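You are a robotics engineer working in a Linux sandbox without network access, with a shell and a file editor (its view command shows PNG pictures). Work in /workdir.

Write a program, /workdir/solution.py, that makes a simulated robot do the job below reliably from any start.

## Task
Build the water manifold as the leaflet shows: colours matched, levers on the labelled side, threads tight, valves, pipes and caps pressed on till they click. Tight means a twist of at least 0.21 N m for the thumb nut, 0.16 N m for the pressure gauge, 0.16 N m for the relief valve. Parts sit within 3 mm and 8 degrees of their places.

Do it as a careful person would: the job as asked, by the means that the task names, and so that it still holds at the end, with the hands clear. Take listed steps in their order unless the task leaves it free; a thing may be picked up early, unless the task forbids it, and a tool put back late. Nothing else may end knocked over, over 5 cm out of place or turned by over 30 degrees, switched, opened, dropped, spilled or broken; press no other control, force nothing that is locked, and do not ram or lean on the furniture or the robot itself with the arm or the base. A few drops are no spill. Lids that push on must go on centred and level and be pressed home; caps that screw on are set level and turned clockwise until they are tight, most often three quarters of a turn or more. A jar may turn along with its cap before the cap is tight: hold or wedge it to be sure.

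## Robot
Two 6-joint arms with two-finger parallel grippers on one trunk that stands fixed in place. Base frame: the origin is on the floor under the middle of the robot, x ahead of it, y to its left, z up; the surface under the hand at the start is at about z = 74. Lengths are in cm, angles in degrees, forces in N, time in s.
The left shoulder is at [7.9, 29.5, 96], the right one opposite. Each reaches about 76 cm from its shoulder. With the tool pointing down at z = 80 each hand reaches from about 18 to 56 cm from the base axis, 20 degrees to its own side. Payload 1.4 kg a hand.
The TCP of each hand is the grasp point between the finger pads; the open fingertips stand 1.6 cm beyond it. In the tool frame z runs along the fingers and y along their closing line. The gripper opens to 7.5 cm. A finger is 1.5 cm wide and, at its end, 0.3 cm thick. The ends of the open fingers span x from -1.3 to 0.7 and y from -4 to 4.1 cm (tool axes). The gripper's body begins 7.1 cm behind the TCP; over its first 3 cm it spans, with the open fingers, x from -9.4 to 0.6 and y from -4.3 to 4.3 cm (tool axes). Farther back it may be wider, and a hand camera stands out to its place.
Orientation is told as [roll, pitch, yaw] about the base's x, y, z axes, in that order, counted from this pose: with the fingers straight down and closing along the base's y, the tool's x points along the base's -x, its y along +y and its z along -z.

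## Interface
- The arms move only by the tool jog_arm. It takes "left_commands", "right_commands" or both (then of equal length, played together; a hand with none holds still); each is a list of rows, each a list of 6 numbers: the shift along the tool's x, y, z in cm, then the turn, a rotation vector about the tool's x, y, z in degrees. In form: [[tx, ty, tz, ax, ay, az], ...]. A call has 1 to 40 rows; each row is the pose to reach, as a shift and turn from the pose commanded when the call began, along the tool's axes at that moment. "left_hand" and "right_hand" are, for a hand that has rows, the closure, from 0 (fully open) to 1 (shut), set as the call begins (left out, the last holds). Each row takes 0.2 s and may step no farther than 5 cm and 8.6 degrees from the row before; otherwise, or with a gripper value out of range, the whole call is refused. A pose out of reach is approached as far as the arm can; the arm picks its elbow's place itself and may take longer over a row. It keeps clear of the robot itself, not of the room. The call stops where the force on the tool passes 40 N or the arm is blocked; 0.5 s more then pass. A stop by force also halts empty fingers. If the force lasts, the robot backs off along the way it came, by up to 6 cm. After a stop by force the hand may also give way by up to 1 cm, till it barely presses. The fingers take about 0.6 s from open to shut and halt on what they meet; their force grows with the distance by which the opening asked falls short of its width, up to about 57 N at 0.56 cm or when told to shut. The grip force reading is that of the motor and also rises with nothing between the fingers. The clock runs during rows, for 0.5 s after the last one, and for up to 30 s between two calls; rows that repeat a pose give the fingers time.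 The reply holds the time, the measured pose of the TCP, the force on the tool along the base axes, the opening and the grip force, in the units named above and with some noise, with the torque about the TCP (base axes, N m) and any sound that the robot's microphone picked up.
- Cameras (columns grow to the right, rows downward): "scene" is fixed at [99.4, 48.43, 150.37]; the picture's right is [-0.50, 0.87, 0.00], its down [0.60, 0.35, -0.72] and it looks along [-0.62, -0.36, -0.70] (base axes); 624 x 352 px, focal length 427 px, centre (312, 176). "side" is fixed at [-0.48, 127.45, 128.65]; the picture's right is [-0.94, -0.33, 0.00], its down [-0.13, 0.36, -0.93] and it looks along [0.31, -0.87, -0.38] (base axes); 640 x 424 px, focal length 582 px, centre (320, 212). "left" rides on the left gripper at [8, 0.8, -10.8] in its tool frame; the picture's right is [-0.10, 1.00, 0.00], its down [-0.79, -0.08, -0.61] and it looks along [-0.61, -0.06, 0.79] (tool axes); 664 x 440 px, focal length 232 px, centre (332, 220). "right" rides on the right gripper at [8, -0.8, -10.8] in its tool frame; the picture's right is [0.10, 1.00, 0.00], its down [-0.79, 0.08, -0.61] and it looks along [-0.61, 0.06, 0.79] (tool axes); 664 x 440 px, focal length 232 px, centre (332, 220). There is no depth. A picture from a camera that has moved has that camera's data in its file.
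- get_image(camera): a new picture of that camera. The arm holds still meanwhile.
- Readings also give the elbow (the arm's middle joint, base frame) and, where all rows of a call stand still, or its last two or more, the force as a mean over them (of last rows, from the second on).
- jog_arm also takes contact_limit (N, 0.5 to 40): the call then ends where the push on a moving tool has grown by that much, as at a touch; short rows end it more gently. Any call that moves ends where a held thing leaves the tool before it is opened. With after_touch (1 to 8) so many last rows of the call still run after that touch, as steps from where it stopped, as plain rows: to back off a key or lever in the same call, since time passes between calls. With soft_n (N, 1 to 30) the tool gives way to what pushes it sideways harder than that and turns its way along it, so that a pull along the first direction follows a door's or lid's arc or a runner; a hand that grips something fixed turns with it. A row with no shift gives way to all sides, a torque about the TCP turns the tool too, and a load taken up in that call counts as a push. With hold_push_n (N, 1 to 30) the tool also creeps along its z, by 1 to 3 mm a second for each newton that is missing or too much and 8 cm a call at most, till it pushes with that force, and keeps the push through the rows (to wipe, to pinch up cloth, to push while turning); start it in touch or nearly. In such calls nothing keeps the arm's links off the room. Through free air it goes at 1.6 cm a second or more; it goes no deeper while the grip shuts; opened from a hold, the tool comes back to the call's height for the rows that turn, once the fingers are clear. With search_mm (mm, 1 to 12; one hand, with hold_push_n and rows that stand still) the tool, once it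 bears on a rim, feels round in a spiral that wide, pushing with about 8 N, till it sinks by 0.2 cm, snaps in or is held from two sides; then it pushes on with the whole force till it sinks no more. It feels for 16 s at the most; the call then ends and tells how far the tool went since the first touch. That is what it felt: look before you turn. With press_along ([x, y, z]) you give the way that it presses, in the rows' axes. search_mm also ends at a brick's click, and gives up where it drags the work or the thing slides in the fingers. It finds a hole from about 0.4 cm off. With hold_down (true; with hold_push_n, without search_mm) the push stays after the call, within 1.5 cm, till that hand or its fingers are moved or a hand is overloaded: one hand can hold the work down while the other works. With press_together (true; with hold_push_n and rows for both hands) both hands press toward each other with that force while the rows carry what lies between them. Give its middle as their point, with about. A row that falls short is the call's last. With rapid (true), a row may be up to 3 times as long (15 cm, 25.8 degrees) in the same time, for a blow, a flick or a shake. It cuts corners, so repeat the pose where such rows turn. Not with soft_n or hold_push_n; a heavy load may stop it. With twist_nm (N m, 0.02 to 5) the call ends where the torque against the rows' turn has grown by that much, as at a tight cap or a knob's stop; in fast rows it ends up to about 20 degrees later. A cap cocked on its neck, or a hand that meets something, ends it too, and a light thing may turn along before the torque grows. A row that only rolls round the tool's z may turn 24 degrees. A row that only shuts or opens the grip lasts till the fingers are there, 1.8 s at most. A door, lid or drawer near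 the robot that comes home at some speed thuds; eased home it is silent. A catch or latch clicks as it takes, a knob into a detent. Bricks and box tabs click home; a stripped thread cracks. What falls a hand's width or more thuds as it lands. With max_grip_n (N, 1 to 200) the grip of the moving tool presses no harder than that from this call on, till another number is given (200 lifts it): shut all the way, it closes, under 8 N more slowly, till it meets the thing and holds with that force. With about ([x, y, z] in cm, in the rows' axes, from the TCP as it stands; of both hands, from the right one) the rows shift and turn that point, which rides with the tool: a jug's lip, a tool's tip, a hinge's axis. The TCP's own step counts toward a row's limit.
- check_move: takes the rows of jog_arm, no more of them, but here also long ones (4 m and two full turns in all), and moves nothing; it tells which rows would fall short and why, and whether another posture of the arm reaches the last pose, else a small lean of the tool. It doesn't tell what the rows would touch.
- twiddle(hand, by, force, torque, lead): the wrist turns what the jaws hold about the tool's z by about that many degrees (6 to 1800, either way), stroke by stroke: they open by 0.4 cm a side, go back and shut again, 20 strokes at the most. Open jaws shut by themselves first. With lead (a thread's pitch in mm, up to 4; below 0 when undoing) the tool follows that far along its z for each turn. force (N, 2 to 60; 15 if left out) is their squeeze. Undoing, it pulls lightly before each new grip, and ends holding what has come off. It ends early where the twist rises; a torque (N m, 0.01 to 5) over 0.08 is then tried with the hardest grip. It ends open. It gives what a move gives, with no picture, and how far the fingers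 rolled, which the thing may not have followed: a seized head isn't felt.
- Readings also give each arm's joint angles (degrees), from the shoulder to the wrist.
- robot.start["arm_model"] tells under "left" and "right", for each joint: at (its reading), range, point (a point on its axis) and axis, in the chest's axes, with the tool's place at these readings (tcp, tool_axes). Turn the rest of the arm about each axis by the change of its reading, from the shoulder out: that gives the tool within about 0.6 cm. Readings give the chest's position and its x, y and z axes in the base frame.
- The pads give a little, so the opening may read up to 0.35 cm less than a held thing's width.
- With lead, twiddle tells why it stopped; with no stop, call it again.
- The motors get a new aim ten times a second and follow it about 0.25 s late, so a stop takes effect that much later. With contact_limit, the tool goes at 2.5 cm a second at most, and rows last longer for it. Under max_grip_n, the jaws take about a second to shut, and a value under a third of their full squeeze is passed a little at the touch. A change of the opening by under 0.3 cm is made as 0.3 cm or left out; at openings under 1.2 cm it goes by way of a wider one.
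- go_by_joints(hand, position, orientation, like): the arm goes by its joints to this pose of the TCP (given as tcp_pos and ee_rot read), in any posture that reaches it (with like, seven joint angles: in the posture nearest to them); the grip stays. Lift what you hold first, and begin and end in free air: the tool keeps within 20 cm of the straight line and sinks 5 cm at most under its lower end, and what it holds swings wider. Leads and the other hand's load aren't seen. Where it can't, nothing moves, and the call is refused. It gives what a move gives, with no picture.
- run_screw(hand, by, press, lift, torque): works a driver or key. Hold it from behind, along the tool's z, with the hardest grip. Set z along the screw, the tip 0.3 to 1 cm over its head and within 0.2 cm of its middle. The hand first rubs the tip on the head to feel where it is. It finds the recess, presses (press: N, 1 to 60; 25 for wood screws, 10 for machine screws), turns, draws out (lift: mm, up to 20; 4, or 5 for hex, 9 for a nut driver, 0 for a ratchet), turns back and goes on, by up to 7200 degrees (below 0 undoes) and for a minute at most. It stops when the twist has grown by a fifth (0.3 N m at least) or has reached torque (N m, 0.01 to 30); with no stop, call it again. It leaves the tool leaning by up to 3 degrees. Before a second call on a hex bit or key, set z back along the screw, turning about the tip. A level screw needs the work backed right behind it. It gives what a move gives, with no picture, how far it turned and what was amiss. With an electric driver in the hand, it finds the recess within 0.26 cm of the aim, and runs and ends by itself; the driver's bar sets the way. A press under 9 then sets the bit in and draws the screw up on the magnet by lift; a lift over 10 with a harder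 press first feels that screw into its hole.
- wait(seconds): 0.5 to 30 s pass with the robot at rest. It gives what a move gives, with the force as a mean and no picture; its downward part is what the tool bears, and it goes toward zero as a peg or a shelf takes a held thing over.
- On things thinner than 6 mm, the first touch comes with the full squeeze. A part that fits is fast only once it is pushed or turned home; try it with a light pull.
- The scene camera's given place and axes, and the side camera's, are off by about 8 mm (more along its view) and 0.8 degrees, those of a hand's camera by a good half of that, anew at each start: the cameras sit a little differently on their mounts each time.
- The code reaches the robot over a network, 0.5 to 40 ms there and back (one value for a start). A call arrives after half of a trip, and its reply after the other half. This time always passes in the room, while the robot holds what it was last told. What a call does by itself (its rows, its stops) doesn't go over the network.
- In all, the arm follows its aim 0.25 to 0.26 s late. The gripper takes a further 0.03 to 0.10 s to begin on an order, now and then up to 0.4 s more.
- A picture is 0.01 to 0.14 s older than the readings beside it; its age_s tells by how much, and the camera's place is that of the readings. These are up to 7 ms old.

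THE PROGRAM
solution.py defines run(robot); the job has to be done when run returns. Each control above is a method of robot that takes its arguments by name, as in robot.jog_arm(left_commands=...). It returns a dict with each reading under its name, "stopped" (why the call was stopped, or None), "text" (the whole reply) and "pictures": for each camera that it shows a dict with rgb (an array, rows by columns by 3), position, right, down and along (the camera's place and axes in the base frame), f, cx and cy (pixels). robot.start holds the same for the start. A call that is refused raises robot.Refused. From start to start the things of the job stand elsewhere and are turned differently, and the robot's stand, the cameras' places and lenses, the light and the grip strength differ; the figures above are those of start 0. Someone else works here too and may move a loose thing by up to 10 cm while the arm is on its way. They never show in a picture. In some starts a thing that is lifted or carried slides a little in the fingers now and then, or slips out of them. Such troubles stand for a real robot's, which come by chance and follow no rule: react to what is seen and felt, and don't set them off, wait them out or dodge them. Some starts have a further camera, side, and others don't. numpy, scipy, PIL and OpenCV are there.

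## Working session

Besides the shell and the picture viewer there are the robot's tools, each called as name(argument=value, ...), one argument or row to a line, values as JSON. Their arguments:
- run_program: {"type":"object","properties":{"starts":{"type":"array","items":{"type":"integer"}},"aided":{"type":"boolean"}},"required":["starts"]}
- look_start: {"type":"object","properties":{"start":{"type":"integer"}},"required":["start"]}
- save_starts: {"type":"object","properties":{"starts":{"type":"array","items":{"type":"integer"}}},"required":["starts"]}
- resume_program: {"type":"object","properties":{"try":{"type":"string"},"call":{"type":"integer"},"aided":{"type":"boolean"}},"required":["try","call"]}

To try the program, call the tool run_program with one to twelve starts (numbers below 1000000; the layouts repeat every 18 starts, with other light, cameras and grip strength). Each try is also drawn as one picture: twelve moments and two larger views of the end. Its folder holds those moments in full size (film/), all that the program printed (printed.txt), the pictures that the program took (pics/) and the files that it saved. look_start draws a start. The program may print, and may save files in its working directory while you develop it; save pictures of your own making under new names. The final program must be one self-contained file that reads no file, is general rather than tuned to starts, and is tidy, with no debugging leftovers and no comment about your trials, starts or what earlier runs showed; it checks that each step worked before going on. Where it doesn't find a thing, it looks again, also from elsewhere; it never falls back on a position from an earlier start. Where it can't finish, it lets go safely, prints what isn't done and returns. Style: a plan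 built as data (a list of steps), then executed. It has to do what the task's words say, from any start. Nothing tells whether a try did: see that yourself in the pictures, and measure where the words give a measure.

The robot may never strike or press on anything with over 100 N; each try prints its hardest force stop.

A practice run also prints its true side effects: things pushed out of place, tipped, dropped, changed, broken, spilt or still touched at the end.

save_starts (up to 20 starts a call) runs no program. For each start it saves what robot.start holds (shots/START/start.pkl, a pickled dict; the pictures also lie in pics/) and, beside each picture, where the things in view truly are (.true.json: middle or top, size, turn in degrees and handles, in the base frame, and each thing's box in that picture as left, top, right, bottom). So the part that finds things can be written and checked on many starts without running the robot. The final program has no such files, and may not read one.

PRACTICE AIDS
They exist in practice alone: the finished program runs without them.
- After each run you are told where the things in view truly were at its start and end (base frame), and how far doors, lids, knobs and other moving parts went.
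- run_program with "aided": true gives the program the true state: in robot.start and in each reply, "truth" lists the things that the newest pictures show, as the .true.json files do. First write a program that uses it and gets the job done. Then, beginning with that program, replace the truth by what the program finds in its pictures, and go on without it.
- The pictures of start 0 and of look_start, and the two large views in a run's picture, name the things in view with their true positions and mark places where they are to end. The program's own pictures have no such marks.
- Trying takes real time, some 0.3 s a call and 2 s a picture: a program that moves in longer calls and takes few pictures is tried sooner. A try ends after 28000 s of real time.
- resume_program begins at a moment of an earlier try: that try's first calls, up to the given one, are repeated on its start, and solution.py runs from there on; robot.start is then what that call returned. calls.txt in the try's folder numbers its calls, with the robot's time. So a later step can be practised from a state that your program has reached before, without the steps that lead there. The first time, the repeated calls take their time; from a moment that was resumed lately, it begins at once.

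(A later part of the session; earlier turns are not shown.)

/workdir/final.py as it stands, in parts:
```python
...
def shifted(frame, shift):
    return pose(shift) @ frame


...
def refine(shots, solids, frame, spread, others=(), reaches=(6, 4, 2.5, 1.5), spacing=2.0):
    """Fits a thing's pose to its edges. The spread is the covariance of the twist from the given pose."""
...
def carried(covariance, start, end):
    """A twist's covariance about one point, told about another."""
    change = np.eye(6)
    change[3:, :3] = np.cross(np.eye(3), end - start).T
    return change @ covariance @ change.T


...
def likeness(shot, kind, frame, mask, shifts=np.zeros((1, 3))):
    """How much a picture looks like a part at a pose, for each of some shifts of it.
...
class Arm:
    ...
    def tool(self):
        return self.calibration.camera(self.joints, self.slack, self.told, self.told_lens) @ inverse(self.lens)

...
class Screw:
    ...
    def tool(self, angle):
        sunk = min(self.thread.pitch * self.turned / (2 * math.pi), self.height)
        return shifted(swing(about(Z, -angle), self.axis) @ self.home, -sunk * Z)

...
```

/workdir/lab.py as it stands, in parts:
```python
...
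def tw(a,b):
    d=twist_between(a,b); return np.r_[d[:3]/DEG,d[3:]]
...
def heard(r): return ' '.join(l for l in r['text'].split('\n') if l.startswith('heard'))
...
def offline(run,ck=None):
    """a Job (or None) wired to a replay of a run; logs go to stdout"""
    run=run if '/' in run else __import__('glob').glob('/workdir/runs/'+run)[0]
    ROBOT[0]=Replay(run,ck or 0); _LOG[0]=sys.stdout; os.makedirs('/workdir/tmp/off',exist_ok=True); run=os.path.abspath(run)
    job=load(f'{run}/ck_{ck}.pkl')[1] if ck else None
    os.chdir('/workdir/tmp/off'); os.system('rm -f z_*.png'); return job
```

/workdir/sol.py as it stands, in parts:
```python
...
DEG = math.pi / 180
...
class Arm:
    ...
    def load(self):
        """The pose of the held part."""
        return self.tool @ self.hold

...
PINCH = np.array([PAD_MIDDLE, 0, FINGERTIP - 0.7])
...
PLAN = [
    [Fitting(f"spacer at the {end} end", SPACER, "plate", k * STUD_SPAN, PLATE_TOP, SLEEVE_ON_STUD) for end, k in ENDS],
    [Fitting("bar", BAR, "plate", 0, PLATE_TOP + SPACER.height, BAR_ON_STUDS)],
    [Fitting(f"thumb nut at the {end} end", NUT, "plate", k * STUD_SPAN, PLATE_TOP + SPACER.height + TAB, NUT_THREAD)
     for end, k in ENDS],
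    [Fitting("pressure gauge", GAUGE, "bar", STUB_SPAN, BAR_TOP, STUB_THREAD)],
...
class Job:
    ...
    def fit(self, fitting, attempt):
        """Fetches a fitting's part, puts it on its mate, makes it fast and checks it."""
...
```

View /workdir/tmp/b.png

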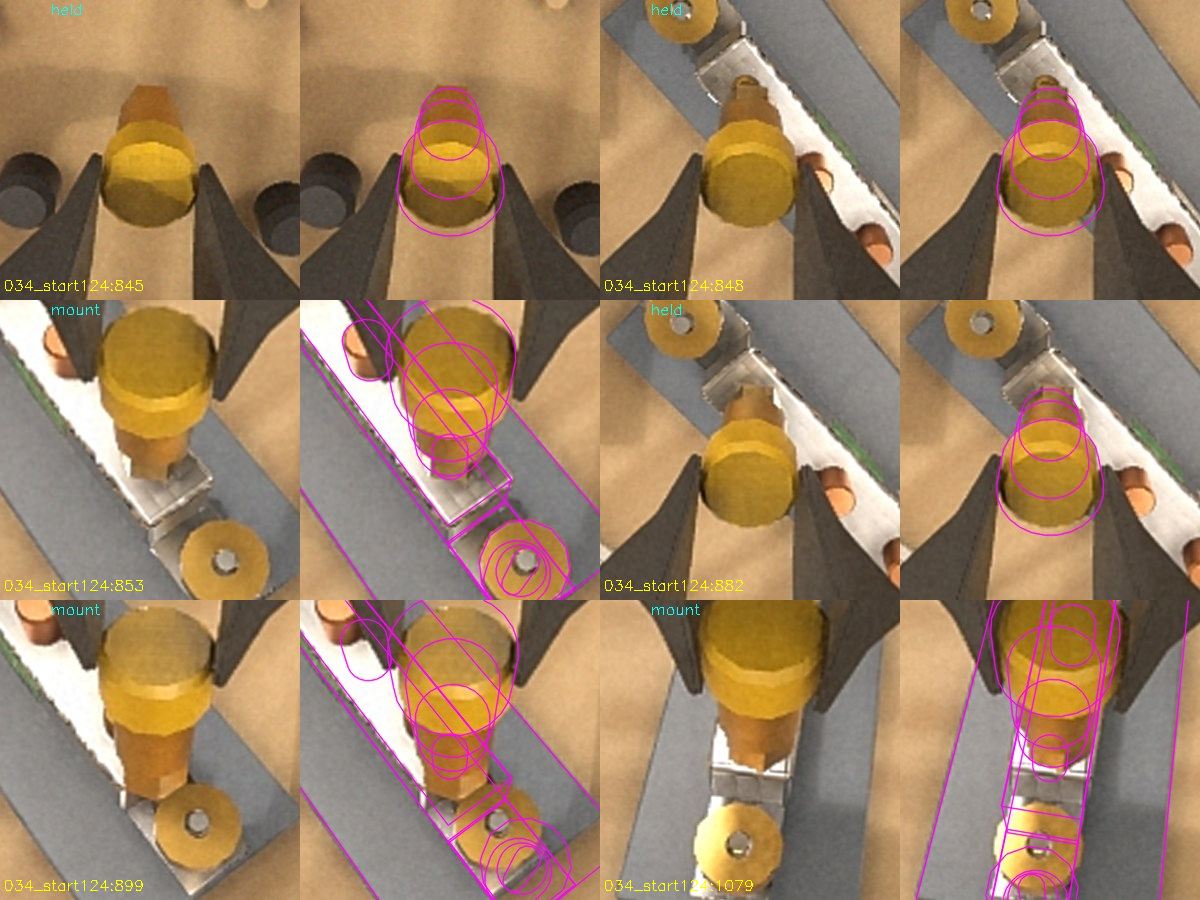

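```bash
cd /workdir && cat src/30_vision.py
```

```text
# ---------------------------------------------------------------- pictures

class Palette:
    """Tells colours apart in one camera's pictures, with the wooden table as the reference."""

    LEVELS = 56
    STEPS = np.round(np.sqrt(np.arange(256) / 255) * (LEVELS - 1)).astype(np.int32)

    def __init__(self, wood):
        self.wood = unit(wood)
        values = 255 * np.linspace(0, 1, self.LEVELS) ** 2
        logs = np.log(np.c_[tuple(combinations(values, values, values))] + 6) - np.log(wood + 6)
        logs[:, 1:] -= logs[:, :1]
        density = np.zeros((COLOURS, len(logs)))
        for colour, weight, *numbers in SHADES:
            root = np.zeros((3, 3))
            root[np.tril_indices(3)] = numbers[3:]
            apart = (logs - numbers[:3]) @ np.linalg.inv(root).T
            density[colour] += weight / root.diagonal().prod() * (1 + dot(apart, apart) / 12) ** -7.5
        density[WOOD] *= 4
        second, first = np.sort(density, axis=0)[-2:]
        rival = np.where(density == first, second, first)
        self.table = np.round(255 * density / (density + 0.3 * rival + 0.02)).astype(np.uint8)
        self.table[SHINY] = 128
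        self.table[POLISHED] = np.maximum(self.table[BRASS], self.table[[BLACK, BRIGHT]].max(0) // 2)

    def index(self, rgb):
        steps = self.STEPS[cv2.GaussianBlur(rgb, (0, 0), 0.6)]
        return (steps[..., 0] * self.LEVELS + steps[..., 1]) * self.LEVELS + steps[..., 2]


class Shot:
    """A hand camera's picture with the pose from which it was taken."""

    NEAR = 2.0

    def __init__(self, picture, camera, palette, hand=(), told=None):
        self.rgb = np.ascontiguousarray(picture["rgb"], np.uint8)
        self.focal, self.centre = picture["f"], np.array([picture["cx"], picture["cy"]])
        self.extent = np.array(self.rgb.shape[1::-1])
        self.camera, self.palette, self.hand, self.told = camera, palette, list(hand), told
        self.shades = palette.index(self.rgb) if palette else None
        self.open = cv2.erode(1 - self.cover(self.fingers()), np.ones((5, 5)), borderValue=0)

    def odds(self, colour):
        """For each pixel, from 0 to 1, how well it goes with a colour."""
        return self.palette.table[colour][self.shades] / np.float32(255)

    def odds_at(self, colours, pixels):
        columns, rows = self.cells(pixels)
        return self.palette.table[colours, self.shades[rows, columns]] / np.float32(255)

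    def cells(self, pixels):
        return (np.clip(pixels[..., k], 0, self.extent[k] - 1).astype(np.int32) for k in (0, 1))

    def shows(self, points, mask=None):
        """Which points lie in the picture, clear of the hand."""
        columns, rows = self.cells(self.project(points))
        return (self.depth(points) > self.NEAR) & ((self.open if mask is None else mask)[rows, columns] > 0)

    def cover(self, bodies):
        """The picture's pixels that some (solids, pose) pairs would fill."""
        mask = np.zeros(self.rgb.shape[:2], np.uint8)
        for solids, frame in bodies:
            for solid in solids:
                corners = self.ahead(apply(frame, solid.corners))
                if len(corners):
                    hull = cv2.convexHull(np.round(4 * self.project(corners) - 2).astype(np.int32))
                    cv2.fillConvexPoly(mask, hull, 1, shift=2)
        return mask

    def depth(self, points):
        return (points - self.origin) @ self.camera[:3, 2]

    def ahead(self, corners):
        """The corners of that piece of a convex solid which lies well before the camera."""
        depth = self.depth(corners) - self.NEAR
        front, back = combinations(np.flatnonzero(depth > 0), np.flatnonzero(depth <= 0))
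        shares = depth[front] / (depth[front] - depth[back])
        return np.vstack([corners[depth > 0], corners[front] + shares[:, None] * (corners[back] - corners[front])])

    @property
    def origin(self):
        return self.camera[:3, 3]

    def fingers(self):
        return [(solids, self.camera @ frame) for solids, frame in self.hand]

    def project(self, points):
        local = (np.asarray(points) - self.origin) @ self.camera[:3, :3]
        return self.centre + self.focal * local[..., :2] / np.maximum(local[..., 2:], 0.5)

    def rays(self, pixels):
        flat = (np.asarray(pixels, float) - self.centre) / self.focal
        return unit(np.concatenate([flat, np.ones(flat.shape[:-1] + (1,))], -1) @ self.camera[:3, :3].T)

    def inside(self, pixels, border=2):
        return ((pixels > border) & (pixels < self.extent - border)).all(-1)

    @staticmethod
    def sample(image, pixels):
        """The image's values at a two-dimensional array of pixels."""
        grid = (pixels - 0.5).astype(np.float32)
        return cv2.remap(image.astype(np.float32, copy=False), grid, None, cv2.INTER_LINEAR, borderMode=cv2.BORDER_REPLICATE)


def wood_colour(shots):
    """The usual colour of the table before the robot."""
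    points = np.c_[tuple(combinations(np.arange(24, 52, 0.5), np.arange(-45, 45, 0.5), [TABLE]))]
    rgb = np.vstack([shot.sample(shot.rgb, shot.project(points[shot.shows(points)])[None])[0] for shot in shots])
    return np.median(rgb[rgb[:, 0] >= min(1.3, np.median(rgb[:, 0] / (rgb[:, 2] + 1))) * rgb[:, 2]], 0)


def outline(shot, solids, frame, others, spacing):
    """Points on a thing's visible colour edges: place on the thing, pixel, normal and the colour inside."""
    points, normals = [np.zeros((0, 3))], [np.zeros((0, 2))]
    for solid in solids:
        corners = shot.ahead(apply(frame, solid.corners))
        if not len(corners):
            continue
        hull = cv2.convexHull(shot.project(corners).astype(np.float32), returnPoints=False)[:, 0]
        ring = corners[np.r_[hull, hull[0]]]
        steps, depths = np.diff(shot.project(ring), axis=0), shot.depth(ring)
        run = np.r_[0, np.cumsum(np.linalg.norm(steps, axis=1))]
        along = np.arange(spacing / 2, run[-1], spacing)
        side = np.searchsorted(run, along) - 1
        share = (along - run[side]) / (run[side + 1] - run[side])
        share = share * depths[side] / (share * depths[side] + (1 - share) * depths[side + 1])
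        points.append(ring[side] + share[:, None] * (ring[side + 1] - ring[side]))
        normals.append(unit(steps[side] @ [[0, -1], [1, 0]]))
    points, normals = np.vstack(points), np.vstack(normals)
    pixels = shot.project(points)
    keep = shot.inside(pixels, 4) & (shot.depth(points) > shot.NEAR + 0.5)
    points, pixels, normals = points[keep], pixels[keep], normals[keep]
    count = len(points)
    rays = shot.rays(np.vstack([pixels - 0.4 * normals, pixels + 0.8 * normals, pixels + 3 * normals,
                                pixels - 3 * normals]))
    own_depth, own = cast([(solids, frame)], shot.origin, rays[:2 * count])
    other_depth, other = cast(others, shot.origin, rays)
    distance = np.linalg.norm(points - shot.origin, axis=1)
    outer = np.where(own_depth[count:] < other_depth[count:2 * count], own[count:], other[count:2 * count])
    keep = (own_depth[:count] < distance + 0.3) & (own_depth[count:] > distance - 0.3) & (outer != own[:count])
    keep &= own[:count] != SHINY
    keep &= (other_depth.reshape(4, -1) > distance).all(0) & (own_depth[:count] > distance - 1.5)
    return apply(inverse(frame), points[keep]), pixels[keep], normals[keep], own[:count][keep]


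def find_edges(shot, pixels, normals, inner, reach):
    """How far along each normal the inner colour ends; NaN where it does not."""
    offsets = np.arange(-reach - 3, reach + 3.01, 0.5)
    lines = pixels[:, None] + offsets[None, :, None] * normals[:, None]
    rows = np.arange(len(pixels))
    rgb = ndimage.gaussian_filter1d(shot.sample(shot.rgb, lines), 1.2, axis=1)
    chance = ndimage.uniform_filter1d(shot.odds_at(inner[:, None], lines), 4, axis=1)
    fits = np.roll(chance, 4, 1) * (1 - np.roll(chance, -3, 1))
    step = np.roll(rgb, -4, 1) - np.roll(rgb, 4, 1)
    step[inner == GREY] = shot.palette.wood * shot.palette.wood.sum() - 1  # blind to the plate's dark, warm sides
    slope = np.maximum((np.gradient(rgb, axis=1) * unit(step)).sum(-1), 0)
    peaks = (slope >= np.roll(slope, 1, 1)) & (slope > np.roll(slope, -1, 1)) & (abs(offsets) <= reach)
    score = peaks * fits * np.minimum(slope / (0.03 * rgb.max(-1) + 2), 1.5) * shot.inside(lines, 3)
    best = (score * (1 - 0.4 * (offsets / reach) ** 2)).argmax(1).clip(1, len(offsets) - 2)
    before, peak, after = slope[rows, best - 1], slope[rows, best], slope[rows, best + 1]
    found = offsets[best] + 0.25 * (before - after) / np.minimum(before - 2 * peak + after, -1e-6)
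    return np.where(score[rows, best] > 0.12, found, np.nan)


@dataclass
class Fit:
    frame: np.ndarray
    information: np.ndarray
    hits: int
    total: int

    @property
    def share(self):
        return self.hits / max(self.total, 1)


def refine(shots, solids, frame, spread, others=(), reaches=(6, 4, 2.5, 1.5), spacing=2.0):
    """Fits a thing's pose to its edges. The spread is the covariance of the twist from the given pose."""
    prior, stiffness = frame, np.linalg.inv(spread + 1e-10 * np.eye(6))
    information, hits, total = np.zeros((6, 6)), 0, 0
    for reach in reaches:
        marks, total = [], 0
        for shot in shots:
            points, pixels, normals, inner = outline(shot, solids, frame, [*others, *shot.fingers()], spacing)
            total += len(points)
            if len(points):
                offsets = find_edges(shot, pixels, normals, inner, reach)
                good = np.isfinite(offsets)
                marks.append((shot, points[good], (pixels + offsets[:, None] * normals)[good], normals[good]))
        if sum(len(mark[1]) for mark in marks) < 8:
            return Fit(frame, np.zeros((6, 6)), 0, total)
        for scale in max(reach / 4, 0.4) * np.array([3, 1.5, 1, 1]):
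            misses, slopes = map(np.concatenate, zip(*(edge_misses(frame, *mark) for mark in marks)))
            weights = 1 / (1 + (misses / scale) ** 2) ** 2 / scale ** 2 * min(spacing / 6, 1)
            information = slopes.T @ (slopes * weights[:, None])
            pull = slopes.T @ (weights * misses) + stiffness @ twist_between(frame, prior)
            frame = nudged(frame, np.linalg.solve(information + stiffness, pull))
        hits = int((abs(misses) < 0.8).sum())
    return Fit(frame, information, hits, total)


def edge_misses(frame, shot, points, pixels, normals):
    """How far the found edges lie from the model's, in pixels, and how a twist of the thing changes that."""
    world = apply(frame, points)
    local = (world - shot.origin) @ shot.camera[:3, :3]
    flat = local[:, :2] / local[:, 2:]
    push = shot.focal / local[:, 2:] * np.c_[normals, -(normals * flat).sum(1)] @ shot.camera[:3, :3].T
    misses = ((pixels - shot.centre - shot.focal * flat) * normals).sum(1)
    return misses, np.c_[np.cross(world - frame[:3, 3], push), push]


def carried(covariance, start, end):
    """A twist's covariance about one point, told about another."""
    change = np.eye(6)
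    change[3:, :3] = np.cross(np.eye(3), end - start).T
    return change @ covariance @ change.T


def spreads(tilt, spin, across, up):
    return np.diag([tilt * DEG, tilt * DEG, spin * DEG, across, across, up]) ** 2
```

```bash
cd /workdir && cat > tmp/st1.py <<'E'
import glob,re,numpy as np,collections
np.set_printoptions(precision=2,suppress=True,linewidth=170)
num=lambda s:np.array([float(x) for x in re.findall(r'-?\d+\.?\d*',s)])
sh=collections.defaultdict(list); isin=collections.defaultdict(list); slides=[]
for f in sorted(glob.glob('runs/03[0-4]_*/dbg.txt')):
    kind=None; L=open(f).read().split('\n')
    for i,l in enumerate(L):
        m=re.match(r'\[(\d+)\]\s+carry (.*?) \[.*\] \S+ (\w) w(\S+) (\S+)',l)
        if m: kind=m[2].split()[-1] if 'relief' not in m[2] else 'relief'; c=m[5]; w=m[4]
        m=re.match(r'\[(\d+)\]\s+shut (\S+) (\S+)',l)
        if m: sh[kind,float(m[3])].append((float(m[2])-float(m[3]),f[5:17],m[1]))
        m=re.match(r'\[(\d+)\]\s+is in\? (.*)',l)
        if m: isin[kind].append((num(m[2])[5],f[5:17],m[1]))
        m=re.match(r'\[(\d+)\]\s+held (\d+) (\S+) (\[.*?\]) \| other (\d+) (\[.*?\]) (\S+)',l)
        if m and int(m[5])>1.3*int(m[2])+5 and np.linalg.norm(num(m[6])[3:])>0.45: slides.append((kind,w,c,f[5:17],m[1],m[2],m[5],num(m[6])))
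for k,v in sorted(sh.items()):
    d=np.array([x[0] for x in v]); print(k,len(d),np.percentile(d,[0,5,50,95,100]),[(round(x[0],2),x[1][-3:],x[2]) for x in sorted(v)[::-1][:3] if x[0]>.15])
for k,v in isin.items():
    d=np.array([x[0] for x in v]); print('in',k,len(d),np.percentile(d,[0,5,25,50,75,95,100]))
for k in ('nut','gauge','relief'): print(k,[(x[0],x[1][-3:],x[2]) for x in sorted(isin[k])[:7]])
print(len(slides))
for s in slides: print(*s)
E
./py tmp/st1.py | cut -c1-200
```

```text
('bar', 5.97) 62 [-0.06 -0.05 -0.04 -0.02 -0.01] []
('cap', 2.66) 248 [-0.11 -0.1  -0.08 -0.06 -0.03] []
('gauge', 4.55) 77 [-4.55 -0.11 -0.08 -0.04 -0.03] []
('nut', 2.72) 177 [-2.72 -0.22 -0.09 -0.03  0.05] []
('pipe', 1.55) 19 [-0.14 -0.12 -0.07  0.44  1.01] [(1.01, '122', '1772'), (0.38, '128', '1675'), (0.36, '120', '1205')]
('pipe', 1.8) 321 [-0.14 -0.12 -0.04  0.35  0.43] [(0.43, '122', '1902'), (0.41, '56/', '1373'), (0.4, '123', '1650')]
('pipe', 6.9) 22 [-0.11 -0.1  -0.07 -0.05  0.  ] []
('relief', 1.98) 2 [0.07 0.07 0.08 0.1  0.1 ] []
('relief', 2.19) 5 [-0.11 -0.11 -0.09 -0.08 -0.08] []
('relief', 2.75) 144 [-0.13 -0.12 -0.08 -0.05  0.22] [(0.22, '123', '835')]
('relief', 5.58) 11 [-0.03 -0.03  0.    0.01  0.01] []
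('sleeve', 2.17) 134 [-0.23 -0.22 -0.12 -0.06 -0.06] []
('valve', 2.34) 164 [-0.27 -0.04 -0.02  0.    0.01] []
('valve', 3.42) 53 [-0.01 -0.    0.01  0.02  0.04] []
('valve', 3.49) 255 [-1.22 -0.06 -0.03 -0.01  0.29] [(0.29, '53/', '1054'), (0.18, '122', '1287'), (0.18, '107', '1070')]
('valve', 5.0) 65 [-0.04 -0.03 -0.02  0.    0.48] [(0.48, '95/', '476'), (0.36, '122', '1129'), (0.35, '95/', '443')]
in sleeve 107 [-0.17 -0.1  -0.04  0.02  0.08  0.22  3.26]
in bar 52 [-0.03 -0.02  0.06  0.15  0.23  0.38  1.74]
in nut 102 [0.38 0.5  0.6  0.68 0.74 0.84 1.47]
in gauge 51 [0.47 0.53 0.56 0.61 0.69 0.77 0.82]
in relief 58 [-0.16  0.16  0.49  0.54  0.6   0.71  0.9 ]
in valve 199 [0.41 0.72 0.89 0.95 1.01 1.08 1.12]
in pipe 201 [-3.96 -0.13  0.05  0.12  0.19  0.34  1.07]
in cap 169 [-0.09 -0.01  0.04  0.08  0.12  0.21  0.68]
nut [(np.float64(0.38), '56/', '611'), (np.float64(0.4), '89/', '334'), (np.float64(0.45), '123', '424'), (np.float64(0.47), '103', '324'), (np.float64(0.49), '130', '457'), (np.float64(0.5), '82/', '
gauge [(np.float64(0.47), '56/', '757'), (np.float64(0.52), '83/', '707'), (np.float64(0.52), '116', '718'), (np.float64(0.53), '73/', '787'), (np.float64(0.53), '108', '697'), (np.float64(0.54), '120
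relief [(np.float64(-0.16), '124', '1459'), (np.float64(-0.12), '124', '1203'), (np.float64(-0.04), '124', '1089'), (np.float64(0.19), '124', '1635'), (np.float64(0.34), '109', '1027'), (np.float64(0.
60
pipe 1.8 33>-55 030_start52/ 1194 71 122 [ 0.59  1.56 -0.91  0.7  -0.13  0.28]
nut 2.72 15>15 030_start55/ 300 0 36 [-0.05  4.79  0.04  0.41  0.    0.34]
relief 2.75 -44>40 030_start55/ 907 0 7 [  0.13 -15.04   0.    -0.68  -0.01  -0.53]
relief 2.75 -44>40 030_start55/ 910 0 22 [  0.07 -14.56   0.11  -1.02  -0.01  -0.85]
pipe 1.8 -48>40 030_start55/ 1450 25 39 [-0.02  6.08 -0.12  0.43 -0.    0.54]
pipe 1.8 -43>45 030_start55/ 1620 12 21 [ 0.08  9.86 -0.17  0.84 -0.02  0.2 ]
pipe 1.8 -43>45 030_start55/ 1623 8 24 [-0.13 10.69  0.03  0.41  0.02  0.89]
pipe 1.8 -43>45 030_start55/ 1697 19 40 [ -0.13 -17.2   -0.05  -1.67   0.02  -0.86]
nut 2.72 5>-39 030_start58/ 436 6 26 [ -0.09 -24.81   0.06  -0.34   0.01   0.73]
nut 2.72 5>-39 030_start58/ 439 0 19 [ -0.03 -25.36   0.04  -0.26   0.     0.64]
nut 2.72 0>0 030_start58/ 553 20 42 [  0.02 -15.31   0.2   -0.58  -0.02   0.51]
pipe 1.8 28>-60 030_start59/ 1666 59 84 [-0.09 12.09 -0.37  0.45 -0.02 -1.23]
pipe 1.8 -45>-45 030_start61/ 1425 85 122 [-0.01  8.91  0.61  0.55  0.03 -0.56]
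valve 3.42 -5>-5 030_start63/ 1217 33 94 [ 0.06 -0.83  2.6   0.48  0.    1.65]
nut 2.72 -26>20 030_start65/ 171 15 28 [ 0.03 36.79 -0.03  0.59  0.    0.19]
nut 2.72 15>15 030_start69/ 523 19 35 [ 0.02 29.82 -0.03  0.46  0.   -0.2 ]
pipe 1.8 -43>45 031_start73/ 2167 10 36 [-0.11 10.6  -0.05  0.58  0.01  0.92]
valve 3.42 -5>-5 031_start75/ 878 32 77 [ 0.54 -1.12 10.13  0.08  0.01  0.45]
pipe 1.8 -38>50 031_start75/ 1162 11 32 [-0.28 15.6  -0.01  0.97  0.05  1.58]
pipe 1.8 38>-50 031_start75/ 1226 69 108 [ 0.08 -1.21 -0.18  0.21 -0.02  0.43]
pipe 1.8 -3>-3 031_start77/ 1586 23 56 [-0.1  -1.84 -0.67 -0.71  0.08 -0.15]
pipe 1.8 -25>-25 031_start83/ 1734 23 48 [-0.87 11.85  0.02  0.56  0.11 -0.64]
pipe 1.8 -25>-25 031_start83/ 1753 23 39 [-0.28  5.99 -0.04  0.15  0.03 -0.6 ]
pipe 1.8 -25>-25 031_start83/ 1757 17 56 [ 0.18 21.88 -0.2   1.4  -0.02 -1.07]
pipe 1.8 -43>45 031_start84/ 1320 6 24 [ 0.02  9.48 -0.03  0.53 -0.    0.62]
valve 2.34 -10>-10 031_start86/ 833 0 6 [-0.67 39.92 -0.9   1.89  0.02 -1.01]
nut 2.72 10>10 031_start87/ 350 17 37 [-0.   26.23  0.03  0.37  0.01 -0.29]
pipe 1.8 -43>45 032_start104 1580 12 21 [-0.07  9.36  0.07  0.71  0.01  0.52]
nut 2.72 -18>24 032_start92/ 1680 16 36 [ 0.17 -1.55 -0.07 -0.34 -0.01  0.35]
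nut 2.72 35>-45 032_start92/ 1722 0 61 [-0.1   0.12  0.27  0.31 -0.01  0.42]
pipe 1.8 33>-55 032_start95/ 139 77 145 [-0.4  -2.54  1.03  0.5   0.14  0.43]
pipe 1.8 28>-60 032_start95/ 174 76 137 [-0.14  1.    0.22  0.53  0.04  0.15]
pipe 1.8 -43>45 032_start95/ 239 0 26 [-0.03 10.35  0.09  0.23 -0.02  0.41]
pipe 1.8 -28>-28 032_start95/ 902 11 50 [-0.02 -2.44 -0.12 -0.42  0.02 -0.41]
cap 2.66 -25>-25 032_start96/ 1822 0 19 [ 0.24  0.17  0.27 -0.15 -0.03  0.59]
cap 2.66 -25>-25 032_start96/ 1825 0 21 [ 0.17  0.17  0.2  -0.13 -0.02  0.59]
pipe 1.8 -43>45 032_start97/ 1642 9 25 [-0.12  9.88 -0.07  0.65  0.01  0.61]
pipe 1.8 -43>45 033_start105 1445 14 25 [-0.02 10.25 -0.03  0.8   0.    0.54]
valve 3.49 -45>45 033_start107 1074 21 68 [-0.22  9.24 -0.86  0.36 -0.05  0.48]
pipe 1.8 -30>-30 033_start108 1397 34 88 [ 0.08 23.25 -0.18  1.82 -0.03 -1.72]
relief 2.75 0>0 033_start109 951 0 23 [ -0.22 -34.35   0.5   -1.37   0.04   0.51]
gauge 4.55 -5>-5 033_start111 673 55 88 [-0.05  0.98  0.13 -0.28 -0.01  0.45]
pipe 1.8 -38>50 033_start116 1512 20 32 [-0.04 14.66 -0.1   1.27  0.01  1.01]
relief 2.75 4>4 033_start117 739 51 122 [-0.33  0.83  1.47  0.43  0.17 -0.05]
pipe 1.8 -43>45 033_start119 1350 18 32 [-0.08  9.76  0.06  0.8  -0.01  0.56]
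pipe 1.8 -23>65 033_start119 1428 1 41 [-0.24 -1.33 -0.34 -0.66  0.05 -0.18]
pipe 1.8 -43>45 034_start122 1719 4 28 [-0.23  8.67  0.04  0.25  0.05  0.38]
pipe 1.8 -43>45 034_start122 1906 22 36 [-0.08  9.15  0.05  1.1   0.01  0.36]
pipe 1.8 28>-60 034_start122 1990 42 119 [ 0.68  2.48 -0.57  0.76 -0.11 -0.34]
pipe 1.8 -20>-20 034_start122 2286 11 41 [-0.45 -5.13  0.56  0.99  0.11  1.26]
pipe 1.8 -20>-20 034_start122 2439 61 85 [-0.04  8.03  0.15  0.49  0.   -0.05]
valve 5.0 -18>-18 034_start123 1206 7 73 [-0.11 27.96  0.06  0.53 -0.01  1.18]
nut 2.72 15>15 034_start124 281 17 35 [  0.03 -20.05  -0.03  -0.78  -0.     0.22]
gauge 4.55 -20>-20 034_start124 671 5 109 [-0.06  1.51  0.1   0.55  0.01  1.71]
relief 2.75 0>0 034_start124 845 5 45 [ 0.13 -2.56 -0.01  0.17 -0.01  0.57]
relief 2.75 29>-55 034_start124 1539 71 98 [-0.07 -0.53 -0.02 -0.16  0.02  0.49]
pipe 1.8 -43>45 034_start124 2472 5 24 [ 0.11 10.24 -0.14  0.53 -0.02  0.83]
relief 2.75 0>0 034_start127 1259 11 47 [-0.07 -1.2   0.    0.13  0.    1.1 ]
valve 3.49 -45>45 034_start130 1061 40 59 [ 0.12  5.08 -0.14  0.55  0.01 -0.06]
relief 2.75 -39>45 034_start131 645 5 36 [ 0.11 -4.14  0.01 -0.56 -0.   -0.12]
```

```bash
cd /workdir && sed -n 150,230p lab.py; cat src/35_detect.py | sed -n 1,120p
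```

```text
def main(robot,steps=None,only=None):
    """like sol.run, but resumable"""
    robot,job=begin(robot)
    try:
        try:
            if job is None: job=Job(robot); job.prepare(); checkpoint(job,f'prepared real {time.time()-T0:.0f} cpu {time.process_time():.0f}')
            if mode()=='drop':
                CAP_S[0]=2400; job.labels=list(LABELLED); steps=0
                K=[VALVES['blue'],PIPES['red'],RELIEF,VALVES['red'],NUT,PIPES['blue'],VALVES['white'],CAP,GAUGE,VALVES['green'],PIPES['white'],SPACER,CAP,NUT]
                for k,kind in enumerate(np.roll(K,-3*int(os.getcwd()[-1]))):
                    DROP[0]=2; f=Fitting(f'drop {k} {kind.name}',kind,'plate',0,PLATE_TOP,Loose(1.0,0.6))
                    for _ in range(7):
                        try:
                            log_step(job,f); spot=apply(job.scene.plate,((k%2)*4.6-2.3,(k//2-3)*4.2,PLATE_TOP)); goal=pose(spot)
                            p=job.loose_part(kind,pose(job.scene.plate[:3,3]+40*X) if DROP[0]==2 else goal) 
                            if DROP[0]<2: p=min([q for q in job.scene.parts if q.kind is kind],key=lambda q:q.frame[2,2]-2*q.unsure)
                            c=job.fetch(f,p,goal); set_down(c.arm,c.end); c.arm.look(); log(' PUT',true_part(p)); break
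                        except FAULTS as t: log_trouble(f,t); job.tidy_up()
            for step in PLAN[:steps]: job.do([f for f in step if only is None or f.name in only])
        except Trouble as t: log('GIVING UP',t)
        job.finish(); checkpoint(job,f'END real {time.time()-T0:.0f} cpu {time.process_time():.0f} sim {LAST[0]["time"]} rss {rss()} done {len(job.done)}')
    except TimeUp: log('TIME UP')
    except Exception: log('CRASH',traceback.format_exc())
class Replay:
    """feeds a recorded run's replies back, from call n on"""
    class Refused(Exception): pass
    def __init__(s,run,n=0):
        import dev
        s.L={x[0]:x for x in rec.load(run)}; s.n=n; s.pics={(m,c):p for m,c,p,l in dev.shots(run)}
        s.start=s.L[0][3]
    def __getattr__(s,name):
        if name.startswith('__'): raise AttributeError(name)
        def call(**kw):
            import dev
            s.n+=1; n,nm,k,r=s.L[s.n]; assert nm==name,(n,nm,name)
            if name=='get_image': r=dict(r); c=kw['camera']; p=dict(s.pics[n,c]); p['rgb']=dev.rgb(p); r['pictures']={c:p}
            return r
        return call
def offline(run,ck=None):
    """a Job (or None) wired to a replay of a run; logs go to stdout"""
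    run=run if '/' in run else __import__('glob').glob('/workdir/runs/'+run)[0]
    ROBOT[0]=Replay(run,ck or 0); _LOG[0]=sys.stdout; os.makedirs('/workdir/tmp/off',exist_ok=True); run=os.path.abspath(run)
    job=load(f'{run}/ck_{ck}.pkl')[1] if ck else None
    os.chdir('/workdir/tmp/off'); os.system('rm -f z_*.png'); return job
# ---------------------------------------------------------------- finding parts

SPINS = pose(rotation=about(Z, -15 * DEG * np.arange(24)))


def lattice(step, count):
    """Level shifts on a square grid, the shortest first."""
    shifts = np.c_[tuple(combinations(*[step * np.arange(-count, count + 1)] * 2, [0]))]
    return shifts[np.argsort(dot(shifts, shifts))]


def likeness(shot, kind, frame, mask, shifts=np.zeros((1, 3))):
    """How much a picture looks like a part at a pose, for each of some shifts of it.

    Gives the agreement (1 at best), the share of the part that is in view, and its area in square cm.
    """
    centre = apply(frame, kind.middle) + shifts.mean(0)
    points, colours, count, area = kind.face(unit(centre - shot.origin) @ frame[:3, :3])
    local = ((apply(frame, points) - shot.origin) @ shot.camera[:3, :3]).astype(np.float32)
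    local = local + (shifts @ shot.camera[:3, :3]).astype(np.float32)[:, None]
    columns, rows = shot.cells(shot.centre + shot.focal * local[..., :2] / np.maximum(local[..., 2:], 0.5))
    shown = mask[rows, columns]
    odds = shot.palette.table[colours, shot.shades[rows, columns]] * shown / np.float32(255)
    seen, spill = shown[:, :count].sum(1) / max(count, 1), odds[:, count:].sum(1) / (shown[:, count:].sum(1) + 1)
    return 2 * odds[:, :count].sum(1) / max(count, 1) - seen * (1 + spill * (0.6 + spill)), seen, area


def best_shots(shots, point, count=3):
    """The few pictures that show a place best."""
    near = point + np.array([[0, 0, 0], [2, 0, 0], [-2, 0, 0], [0, 2, 0], [0, -2, 0], [0, 0, 2]])
    seen = [shot for shot in shots if shot.shows(near).sum() >= 4]
    return sorted(seen, key=lambda shot: size(point - shot.origin) ** 2 / max(shot.origin[2] - point[2], 1)
                  + 5 * (~shot.shows(near)).sum())[:count]


def postures(kind, tumbled):
    """The ways in which a part may rest, each with its middle over the origin.

    Unless they have tumbled, squat parts stand and no part is upside down.
    """
    count = 90 if kind is BAR else 16
    for rest in [rest for rest in kind.rests if tumbled or rest[2, 2] > (0.99 if kind.squat else -0.5)]:
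        level = abs(rest[2, 2]) > 0.99
        for yaw in np.arange(1 if level and not kind.keyed else count) * 2 * math.pi / count:
            yield pose(rotation=about(Z, yaw)) @ rest


def polish(shot, kind, frame, mask):
    """Slides and turns a part on its floor till the picture fits best."""
    level = abs(frame[2, 2]) > 0.99 and not kind.keyed
    for step in (0.25, 0.12):
        shifts = lattice(step, 2)
        turns = [0] if level else step / kind.reach * np.array([0, -1, 1, -2, 2])
        frames = [swing(about(Z, yaw), apply(frame, kind.middle)) @ frame for yaw in turns]
        scores = np.array([likeness(shot, kind, each, mask, shifts)[0] for each in frames])
        best, shift = np.unravel_index(scores.argmax(), scores.shape)
        frame = shifted(frames[best], shifts[shift])
    return frame


def turn_lever(shot, kind, frame, mask):
    """Turns a valve about its axis till its lever is where the picture shows it. Other parts stay as they are."""
    if kind not in VALVES.values():
        return frame
    turns = np.arange(-60, 61, 5) * DEG
    frames = frame @ pose(rotation=about(Z, turns))
    return frames[np.argmax([likeness(shot, kind, each, mask)[0][0] for each in frames] - 0.15 * abs(turns))]


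class Sighting:
    """A part as it may be seen in some pictures. Each picture's pose is a little off, so each has its own frame."""

    def __init__(self, kind, frame, shot, shots, masks):
        self.kind, self.frames = kind, {shot: polish(shot, kind, frame, masks[shot])}
        frame, shifts = self.frames[shot], lattice(0.25, 4)
        for other in best_shots(shots, apply(frame, kind.middle)):
            if other is not shot:
                scores = likeness(other, kind, frame, masks[other], shifts)[0] - 0.15 * dot(shifts, shifts)
                self.frames[other] = shifted(frame, shifts[scores.argmax()])
        self.part, self.edges = Part(kind, frame), None
        self.weigh(masks)

    def weigh(self, masks):
        agreement, seen, area = np.array([np.hstack(likeness(shot, self.kind, frame, masks[shot]))
                                          for shot, frame in self.frames.items()]).T
        self.share = agreement.sum() / max(seen.sum(), 0.8, 0.5 * len(seen))
        self.worth = max(self.share, 0) * area.mean() * (1 if self.edges is None else 0.2 + 0.8 * self.edges)
        self.worth *= 0.75 if self.kind.propped(self.part.frame) else 1 if self.part.frame[2, 2] > 0.9 else 0.9
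        if self.kind.squat:
            centres = np.array([apply(frame, self.kind.middle)[:2] for frame in self.frames.values()])
            distance = np.mean([size(shot.origin - self.part.centre) for shot in self.frames])
            self.worth /= 1 + centres.var(0).sum() / (0.025 * distance) ** 2

    def trace(self, masks, others):
        """Fits the part to its edges in each picture and notes how many of them are where they should be."""
        fits = {shot: refine([shot], self.kind.solids, frame, rest_spread(self.kind, frame, up=0.2), others, (3, 1.5))
                for shot, frame in self.frames.items()}
        self.edges = sum(fit.hits for fit in fits.values()) / (1 + sum(fit.total for fit in fits.values()))
        self.frames = {shot: fit.frame for shot, fit in fits.items()}
        self.part.frame = self.frames[best_shots(self.frames, self.part.centre)[0] if len(fits) > 1 else next(iter(fits))]
        self.weigh(masks)


def proposals(shots, kind, places, masks, tumbled):
    """Likely sightings of a part with its middle over some of these places."""
    found, frames = [], list(postures(kind, tumbled))
    tiles = np.unique(np.floor(places[:, :2] / 6), axis=0, return_inverse=True)[1].ravel()
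    for tile in np.unique(tiles):
        shifts = places[tiles == tile]
        for shot in best_shots(shots, shifts.mean(0) + Z, 2):
            scores = np.array([likeness(shot, kind, frame, masks[shot], shifts)[0] for frame in frames])
            for _ in range(4):
                best, shift = np.unravel_index(scores.argmax(), scores.shape)
                if scores[best, shift] < 0.1:
                    break
                found.append(Sighting(kind, shifted(frames[best], shifts[shift]), shot, shots, masks))
                alike = np.array([frame[:3, 2] @ frames[best][:3, 2] > 0.5 and (frame[:3, 0] @ frames[best][:3, 0] > 0.3
                                                                               or not kind.keyed) for frame in frames])
                scores[np.ix_(alike, np.linalg.norm(shifts - shifts[shift], axis=1) < 1.8)] = -1
    return found
```

```bash
cd /workdir && cat > tmp/h1.py <<'E'
from lab import *
import lab,sol
run,ck,upto,name=sys.argv[1],int(sys.argv[2]),int(sys.argv[3]),sys.argv[4]
job=offline(run,ck); orig=sol.sight_held
_log=lab.log
sol.log=lambda *a: _log(*a) if 'held' in a[0] else None
def hook(arm,shot):
    view,kind=copy.copy(shot),arm.held.kind; view.camera=arm.lens
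    down=-arm.tool[2,:3]*[1,0,1]
    for d in (0,.6,1.2,1.8,2.4):
        hold=shifted(arm.hold,d*down); slide=.3
        spread = np.diag([0.8 * DEG, 10 * slide * DEG, 0.8 * DEG, slide, 0.04, slide]) ** 2
        t=time.time(); f=refine([view], kind.solids, hold, carried(spread, PINCH, hold[:3, 3]), (), (6, 4, 2.5, 1.5))
        print('     ',d,f.hits,f.total,tw(arm.hold,f.frame),'like',likeness(view,kind,f.frame,view.open)[0].round(2),round(time.time()-t,3))
    orig(arm,shot)
    if ROBOT[0].n>=upto: sys.exit()
sol.sight_held=hook
f=[t for s in PLAN for t in s if t.name==name][0]
job.fit(f,1)
E
./py tmp/h1.py 034_start124 790 853 "relief valve"
```

```text
[800]  carry relief valve [ 23.79 -35.46  75.7 ] 0.11 r w2.75 24>-60 stop[ 33. -31.]u
      0 103 128 [-0.1  -0.26  0.07  0.17 -0.    0.24] like [0.73] 0.021
      0.6 97 115 [-0.11  0.87  0.2   0.17  0.01  0.26] like [0.76] 0.02
      1.2 46 112 [-0.35  1.8   0.21 -0.21  0.05  0.75] like [0.78] 0.021
      1.8 44 117 [ 0.63 -0.64 -0.51 -0.67 -0.09  1.45] like [0.84] 0.02
      2.4 41 122 [ 0.86 -0.35 -0.57 -0.96 -0.12  2.24] like [0.84] 0.02
[817]   held 92 0.72 [ 0.15  0.4  -0.03  0.22 -0.03 -0.03] | other 100 [-0.2  -0.24  0.14  0.16  0.    0.26] 2.65
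      0 74 127 [-0.18 -0.93  0.13 -0.09  0.02  0.32] like [0.25] 0.022
      0.6 41 136 [-0.06 -0.27 -0.02  0.41  0.01  0.48] like [0.18] 0.021
      1.2 28 147 [ 0.05 -1.14 -0.15  0.98 -0.02  0.96] like [-0.11] 0.02
      1.8 19 155 [ 0.2  -1.51 -0.39  1.35 -0.06  1.25] like [-0.4] 0.02
      2.4 10 162 [ 0.27 -0.92 -0.43  1.91 -0.08  1.46] like [-0.61] 0.019
[821]   held 63 0.49 [-0.21  0.11 -0.09  0.    0.01  0.01] | other 65 [ 0.24 13.12 -0.26  0.29 -0.02 -0.38] 2.65
[831]  carry relief valve [ 32.66 -31.57  77.19] 1.0 r w2.75 0>0
      0 30 86 [ 0.28  0.14  0.01  0.35 -0.03  0.23] like [0.18] 0.028
      0.6 49 84 [ 0.12 -0.53  0.01  0.18 -0.02  0.85] like [0.36] 0.027
      1.2 57 85 [-0.13 -0.16 -0.01 -0.01  0.01  1.36] like [0.38] 0.032
      1.8 56 84 [-0.13  0.03 -0.03 -0.13  0.02  1.64] like [0.44] 0.024
      2.4 48 84 [-0.35  0.35 -0.03 -0.32  0.05  2.15] like [0.52] 0.025
[845]   held 5 0.06 [ 0.1   0.14 -0.02  0.04 -0.01  0.01] | other 45 [ 0.13 -2.56 -0.01  0.17 -0.01  0.57] 2.67
      0 41 85 [ 0.11  0.19 -0.03 -0.03 -0.02  0.1 ] like [0.34] 0.028
      0.6 46 84 [-0.11  1.06 -0.01 -0.22  0.01  0.7 ] like [0.46] 0.027
      1.2 17 82 [-0.1  -0.58  0.   -0.27  0.01  1.19] like [0.35] 0.029
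      1.8 11 83 [-0.4  -0.33  0.02 -0.23  0.06  1.76] like [0.25] 0.025
      2.4 14 85 [-0.28 -1.38  0.03 -0.52  0.05  2.2 ] like [0.29] 0.024
[848]   held 39 0.46 [ 0.05 -0.25 -0.02 -0.02 -0.01  0.01] | other 35 [ -0.06 -11.02  -0.04  -1.09   0.01   0.56] 2.67
      0 39 81 [-0.16 -2.34 -0.01 -0.22  0.01  0.08] like [0.47] 0.028
      0.6 56 80 [-0.1   0.1   0.   -0.36  0.02  0.83] like [0.51] 0.026
      1.2 56 82 [-0.3   0.48  0.03 -0.38  0.04  0.93] like [0.51] 0.025
      1.8 22 82 [-0.3  -0.54  0.01 -0.5   0.04  1.63] like [0.44] 0.026
      2.4 25 81 [-0.51 -2.63  0.02 -0.75  0.08  2.3 ] like [0.37] 0.025
[853]   held 34 0.4 [-0.06 -0.08  0.03 -0.01  0.01  0.01] | other 42 [ 0.06 -8.23 -0.03 -0.97 -0.    0.73] 2.67
```

```bash
cd /workdir && cp sol.py tmp/sol034.py && rm -rf tmp/src_034 && cp -r src tmp/src_034 && cat > tmp/h2.py <<'E'
from lab import *
run=sys.argv[1]; a,b=int(sys.argv[2]),int(sys.argv[3]); names=sys.argv[4:]
for n,nm,k,r in rec.load('/workdir/runs/'+run):
    if a<=n<=b:
        T=[(t['name'][:8],t['centre'],t['yaw'],t['tilt']) for t in r.get('truth') or [] if any(x in t['name'] for x in names)]
        s='right' if 'right_commands' in k else 'left'
        print(n,nm,len(k.get(s+'_commands',[])),r.get(s+'_tcp_pos'),r.get(s+'_ee_rot'),r.get(s+'_ft_force'),T,heard(r) if 'text' in r else '')
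E
./py tmp/h2.py 034_start124 868 884 plate | cut -c1-220; W=150 ./lg 034_start124 857 880 | head -30
```

```text
868 jog_arm 2 [40.59, -11.95, 87.0] [0.8, 8.5, 45.6] [-5.3, -3.0, 2.9] [('mounting', [40.4, -1.0, 76.7], -90.0, 0)] 
869 jog_arm 2 [40.62, -11.94, 87.02] [0.9, 9.2, 45.6] [0.1, 0.0, 3.4] [('mounting', [40.5, -1.0, 76.7], -90.0, 0)] 
870 jog_arm 2 [40.64, -11.91, 87.0] [1.1, 9.8, 45.6] [-3.5, -1.7, 3.6] [('mounting', [40.5, -1.0, 76.7], -90.0, 0)] 
871 jog_arm 2 [40.68, -11.94, 87.0] [1.2, 10.4, 45.5] [-5.8, -3.1, 1.5] [('mounting', [40.5, -1.0, 76.7], -90.0, 0)] 
872 jog_arm 2 [40.7, -11.93, 87.03] [1.3, 11.0, 45.6] [-1.6, -0.4, 1.5] [('mounting', [40.5, -1.0, 76.8], -90.0, 0)] 
873 jog_arm 2 [40.74, -11.93, 87.01] [1.4, 11.7, 45.5] [-7.7, -4.1, 0.8] [('mounting', [40.5, -1.0, 76.8], -90.0, 0)] 
874 jog_arm 2 [40.77, -11.91, 86.99] [1.6, 12.5, 45.5] [-1.8, -1.4, 3.4] [('mounting', [40.5, -1.0, 76.8], -90.0, 0)] 
875 jog_arm 2 [40.81, -11.82, 86.98] [1.7, 13.2, 45.6] [-4.9, -2.7, 2.2] [('mounting', [40.5, -1.0, 76.8], -90.0, 0)] 
876 jog_arm 2 [40.86, -11.8, 86.99] [1.9, 14.0, 45.7] [-6.8, -3.6, 1.3] [('mounting', [40.5, -1.0, 76.8], -90.0, 1)] 
877 jog_arm 2 [40.95, -11.75, 87.01] [2.0, 14.6, 45.7] [-11.1, -7.8, 2.6] [('mounting', [40.5, -1.0, 76.8], -90.0, 1)] 
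878 jog_arm 2 [42.32, -11.6, 86.99] [0.5, 12.6, 45.4] [0.0, -2.5, 2.3] [('mounting', [41.4, -1.0, 76.7], -86.0, 0)] 
879 jog_arm 3 [44.53, -11.27, 87.13] [-1.4, 9.3, 45.4] [-7.6, -10.3, -9.0] [('mounting', [42.8, -0.7, 76.7], -81.0, 0)] 
880 jog_arm 6 [42.4, -12.01, 87.18] [-2.6, 0.5, 46.9] [7.0, 0.4, -4.3] [('mounting', [41.8, -1.1, 76.7], -85.0, 0)] 
881 wait 0 [27.78, 42.06, 97.44] [-0.4, -2.0, 20.9] [0.2, -0.1, -0.4] [('mounting', [41.8, -1.1, 76.7], -85.0, 0)] 
882 get_image 0 None None None [('mounting', [41.8, -1.1, 76.7], -85.0, 0)] 
883 jog_arm 9 [39.72, -6.1, 90.44] [-10.8, -2.0, 2.0] [-2.4, -14.2, -7.3] [('mounting', [40.1, 3.0, 78.7], -91.0, 7)] 
884 wait 0 [27.78, 42.06, 97.44] [-0.4, -2.0, 20.9] [1.0, 0.3, -0.3] [('mounting', [40.1, 3.0, 78.7], -91.0, 7)] 
[857] step [0. 0.] [-0.4 0.67 0.25 -0.17 -0.14 1.38] push 0.3 F[-4. -1. 1.] 
[858] step [0. 0.] [-0.4 0.67 0.27 -0.14 -0.13 1.37] push 0.59 F[-4. -3. 3.] 
[859] step [0. 0.] [-0.62 1.02 0.22 -0.15 -0.13 1.36] push 0.69 F[-5. -3. 2.] 
[860] step [0. 0.] [-0.76 1.16 0.06 -0.15 -0.14 1.35] push 0.69 F[-8. -5. 2.] 
[861] step [0. 0.] [-0.98 1.5 0.06 -0.16 -0.15 1.37] push 0.71 F[-4. -2. 3.] 
[862] step [0. 0.] [-1.27 1.78 -0.06 -0.17 -0.17 1.37] push 0.7 F[-4. -2. 2.] 
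[863] step [-0.04 -0.02] [-1.48 2.12 -0.08 -0.22 -0.16 1.34] push 0.67 F[-3. -2. 4.] 
[864] step [0.02 -0.06] [-1.77 2.53 0.01 -0.24 -0.18 1.36] push 0.71 F[0. 0. 3.] 
[865] step [0.08 -0.01] [-2.06 2.95 -0.06 -0.26 -0.2 1.35] push 0.69 F[-5. -2. 2.] 
[866] step [0.07 0.07] [-2.63 3.64 -0.32 -0.3 -0.23 1.37] push 0.71 F[-4. -2. 2.] 
[867] step [-0.01 0.11] [-3.06 4.19 -0.34 -0.35 -0.21 1.37] push 0.69 F[-5. -2. 3.] 
[868] step [-0.09 0.08] [-3.5 4.74 -0.37 -0.39 -0.21 1.38] push 0.7 F[-5. -3. 3.] 
[869] step [-0.13 0.01] [-3.93 5.3 -0.39 -0.41 -0.24 1.41] push 0.72 F[0. 0. 3.] 
[870] step [-0.11 -0.08] [-4.22 5.85 -0.42 -0.44 -0.23 1.4 ] push 0.68 F[-4. -2. 4.] 
[871] step [-0.05 -0.13] [-4.57 6.33 -0.49 -0.46 -0.26 1.41] push 0.7 F[-6. -3. 2.] 
[872] step [0.03 -0.15] [-4.94 6.81 -0.45 -0.48 -0.31 1.45] push 0.73 F[-2. -0. 2.] 
[873] step [0.11 -0.12] [-5.36 7.37 -0.57 -0.49 -0.34 1.44] push 0.68 F[-8. -4. 1.] 
[874] step [0.16 -0.05] [-5.8 8.06 -0.61 -0.52 -0.36 1.44] push 0.68 F[-2. -1. 3.] 
[875] step [0.17 0.04] [-6.23 8.61 -0.57 -0.52 -0.32 1.44] push 0.69 F[-5. -3. 2.] 
[876] step [0.14 0.12] [-6.67 9.29 -0.52 -0.53 -0.34 1.47] push 0.71 F[-7. -4. 1.] 
[877] step [0.07 0.17] [-7.04 9.77 -0.55 -0.49 -0.33 1.5 ] push 0.72 F[-11. -8. 3.] 
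[878] step [-0.01 0.19] [-6.63 7.37 -0.36 1.03 -0. 1.42] push 0.68 F[0. -2. 2.] 
```

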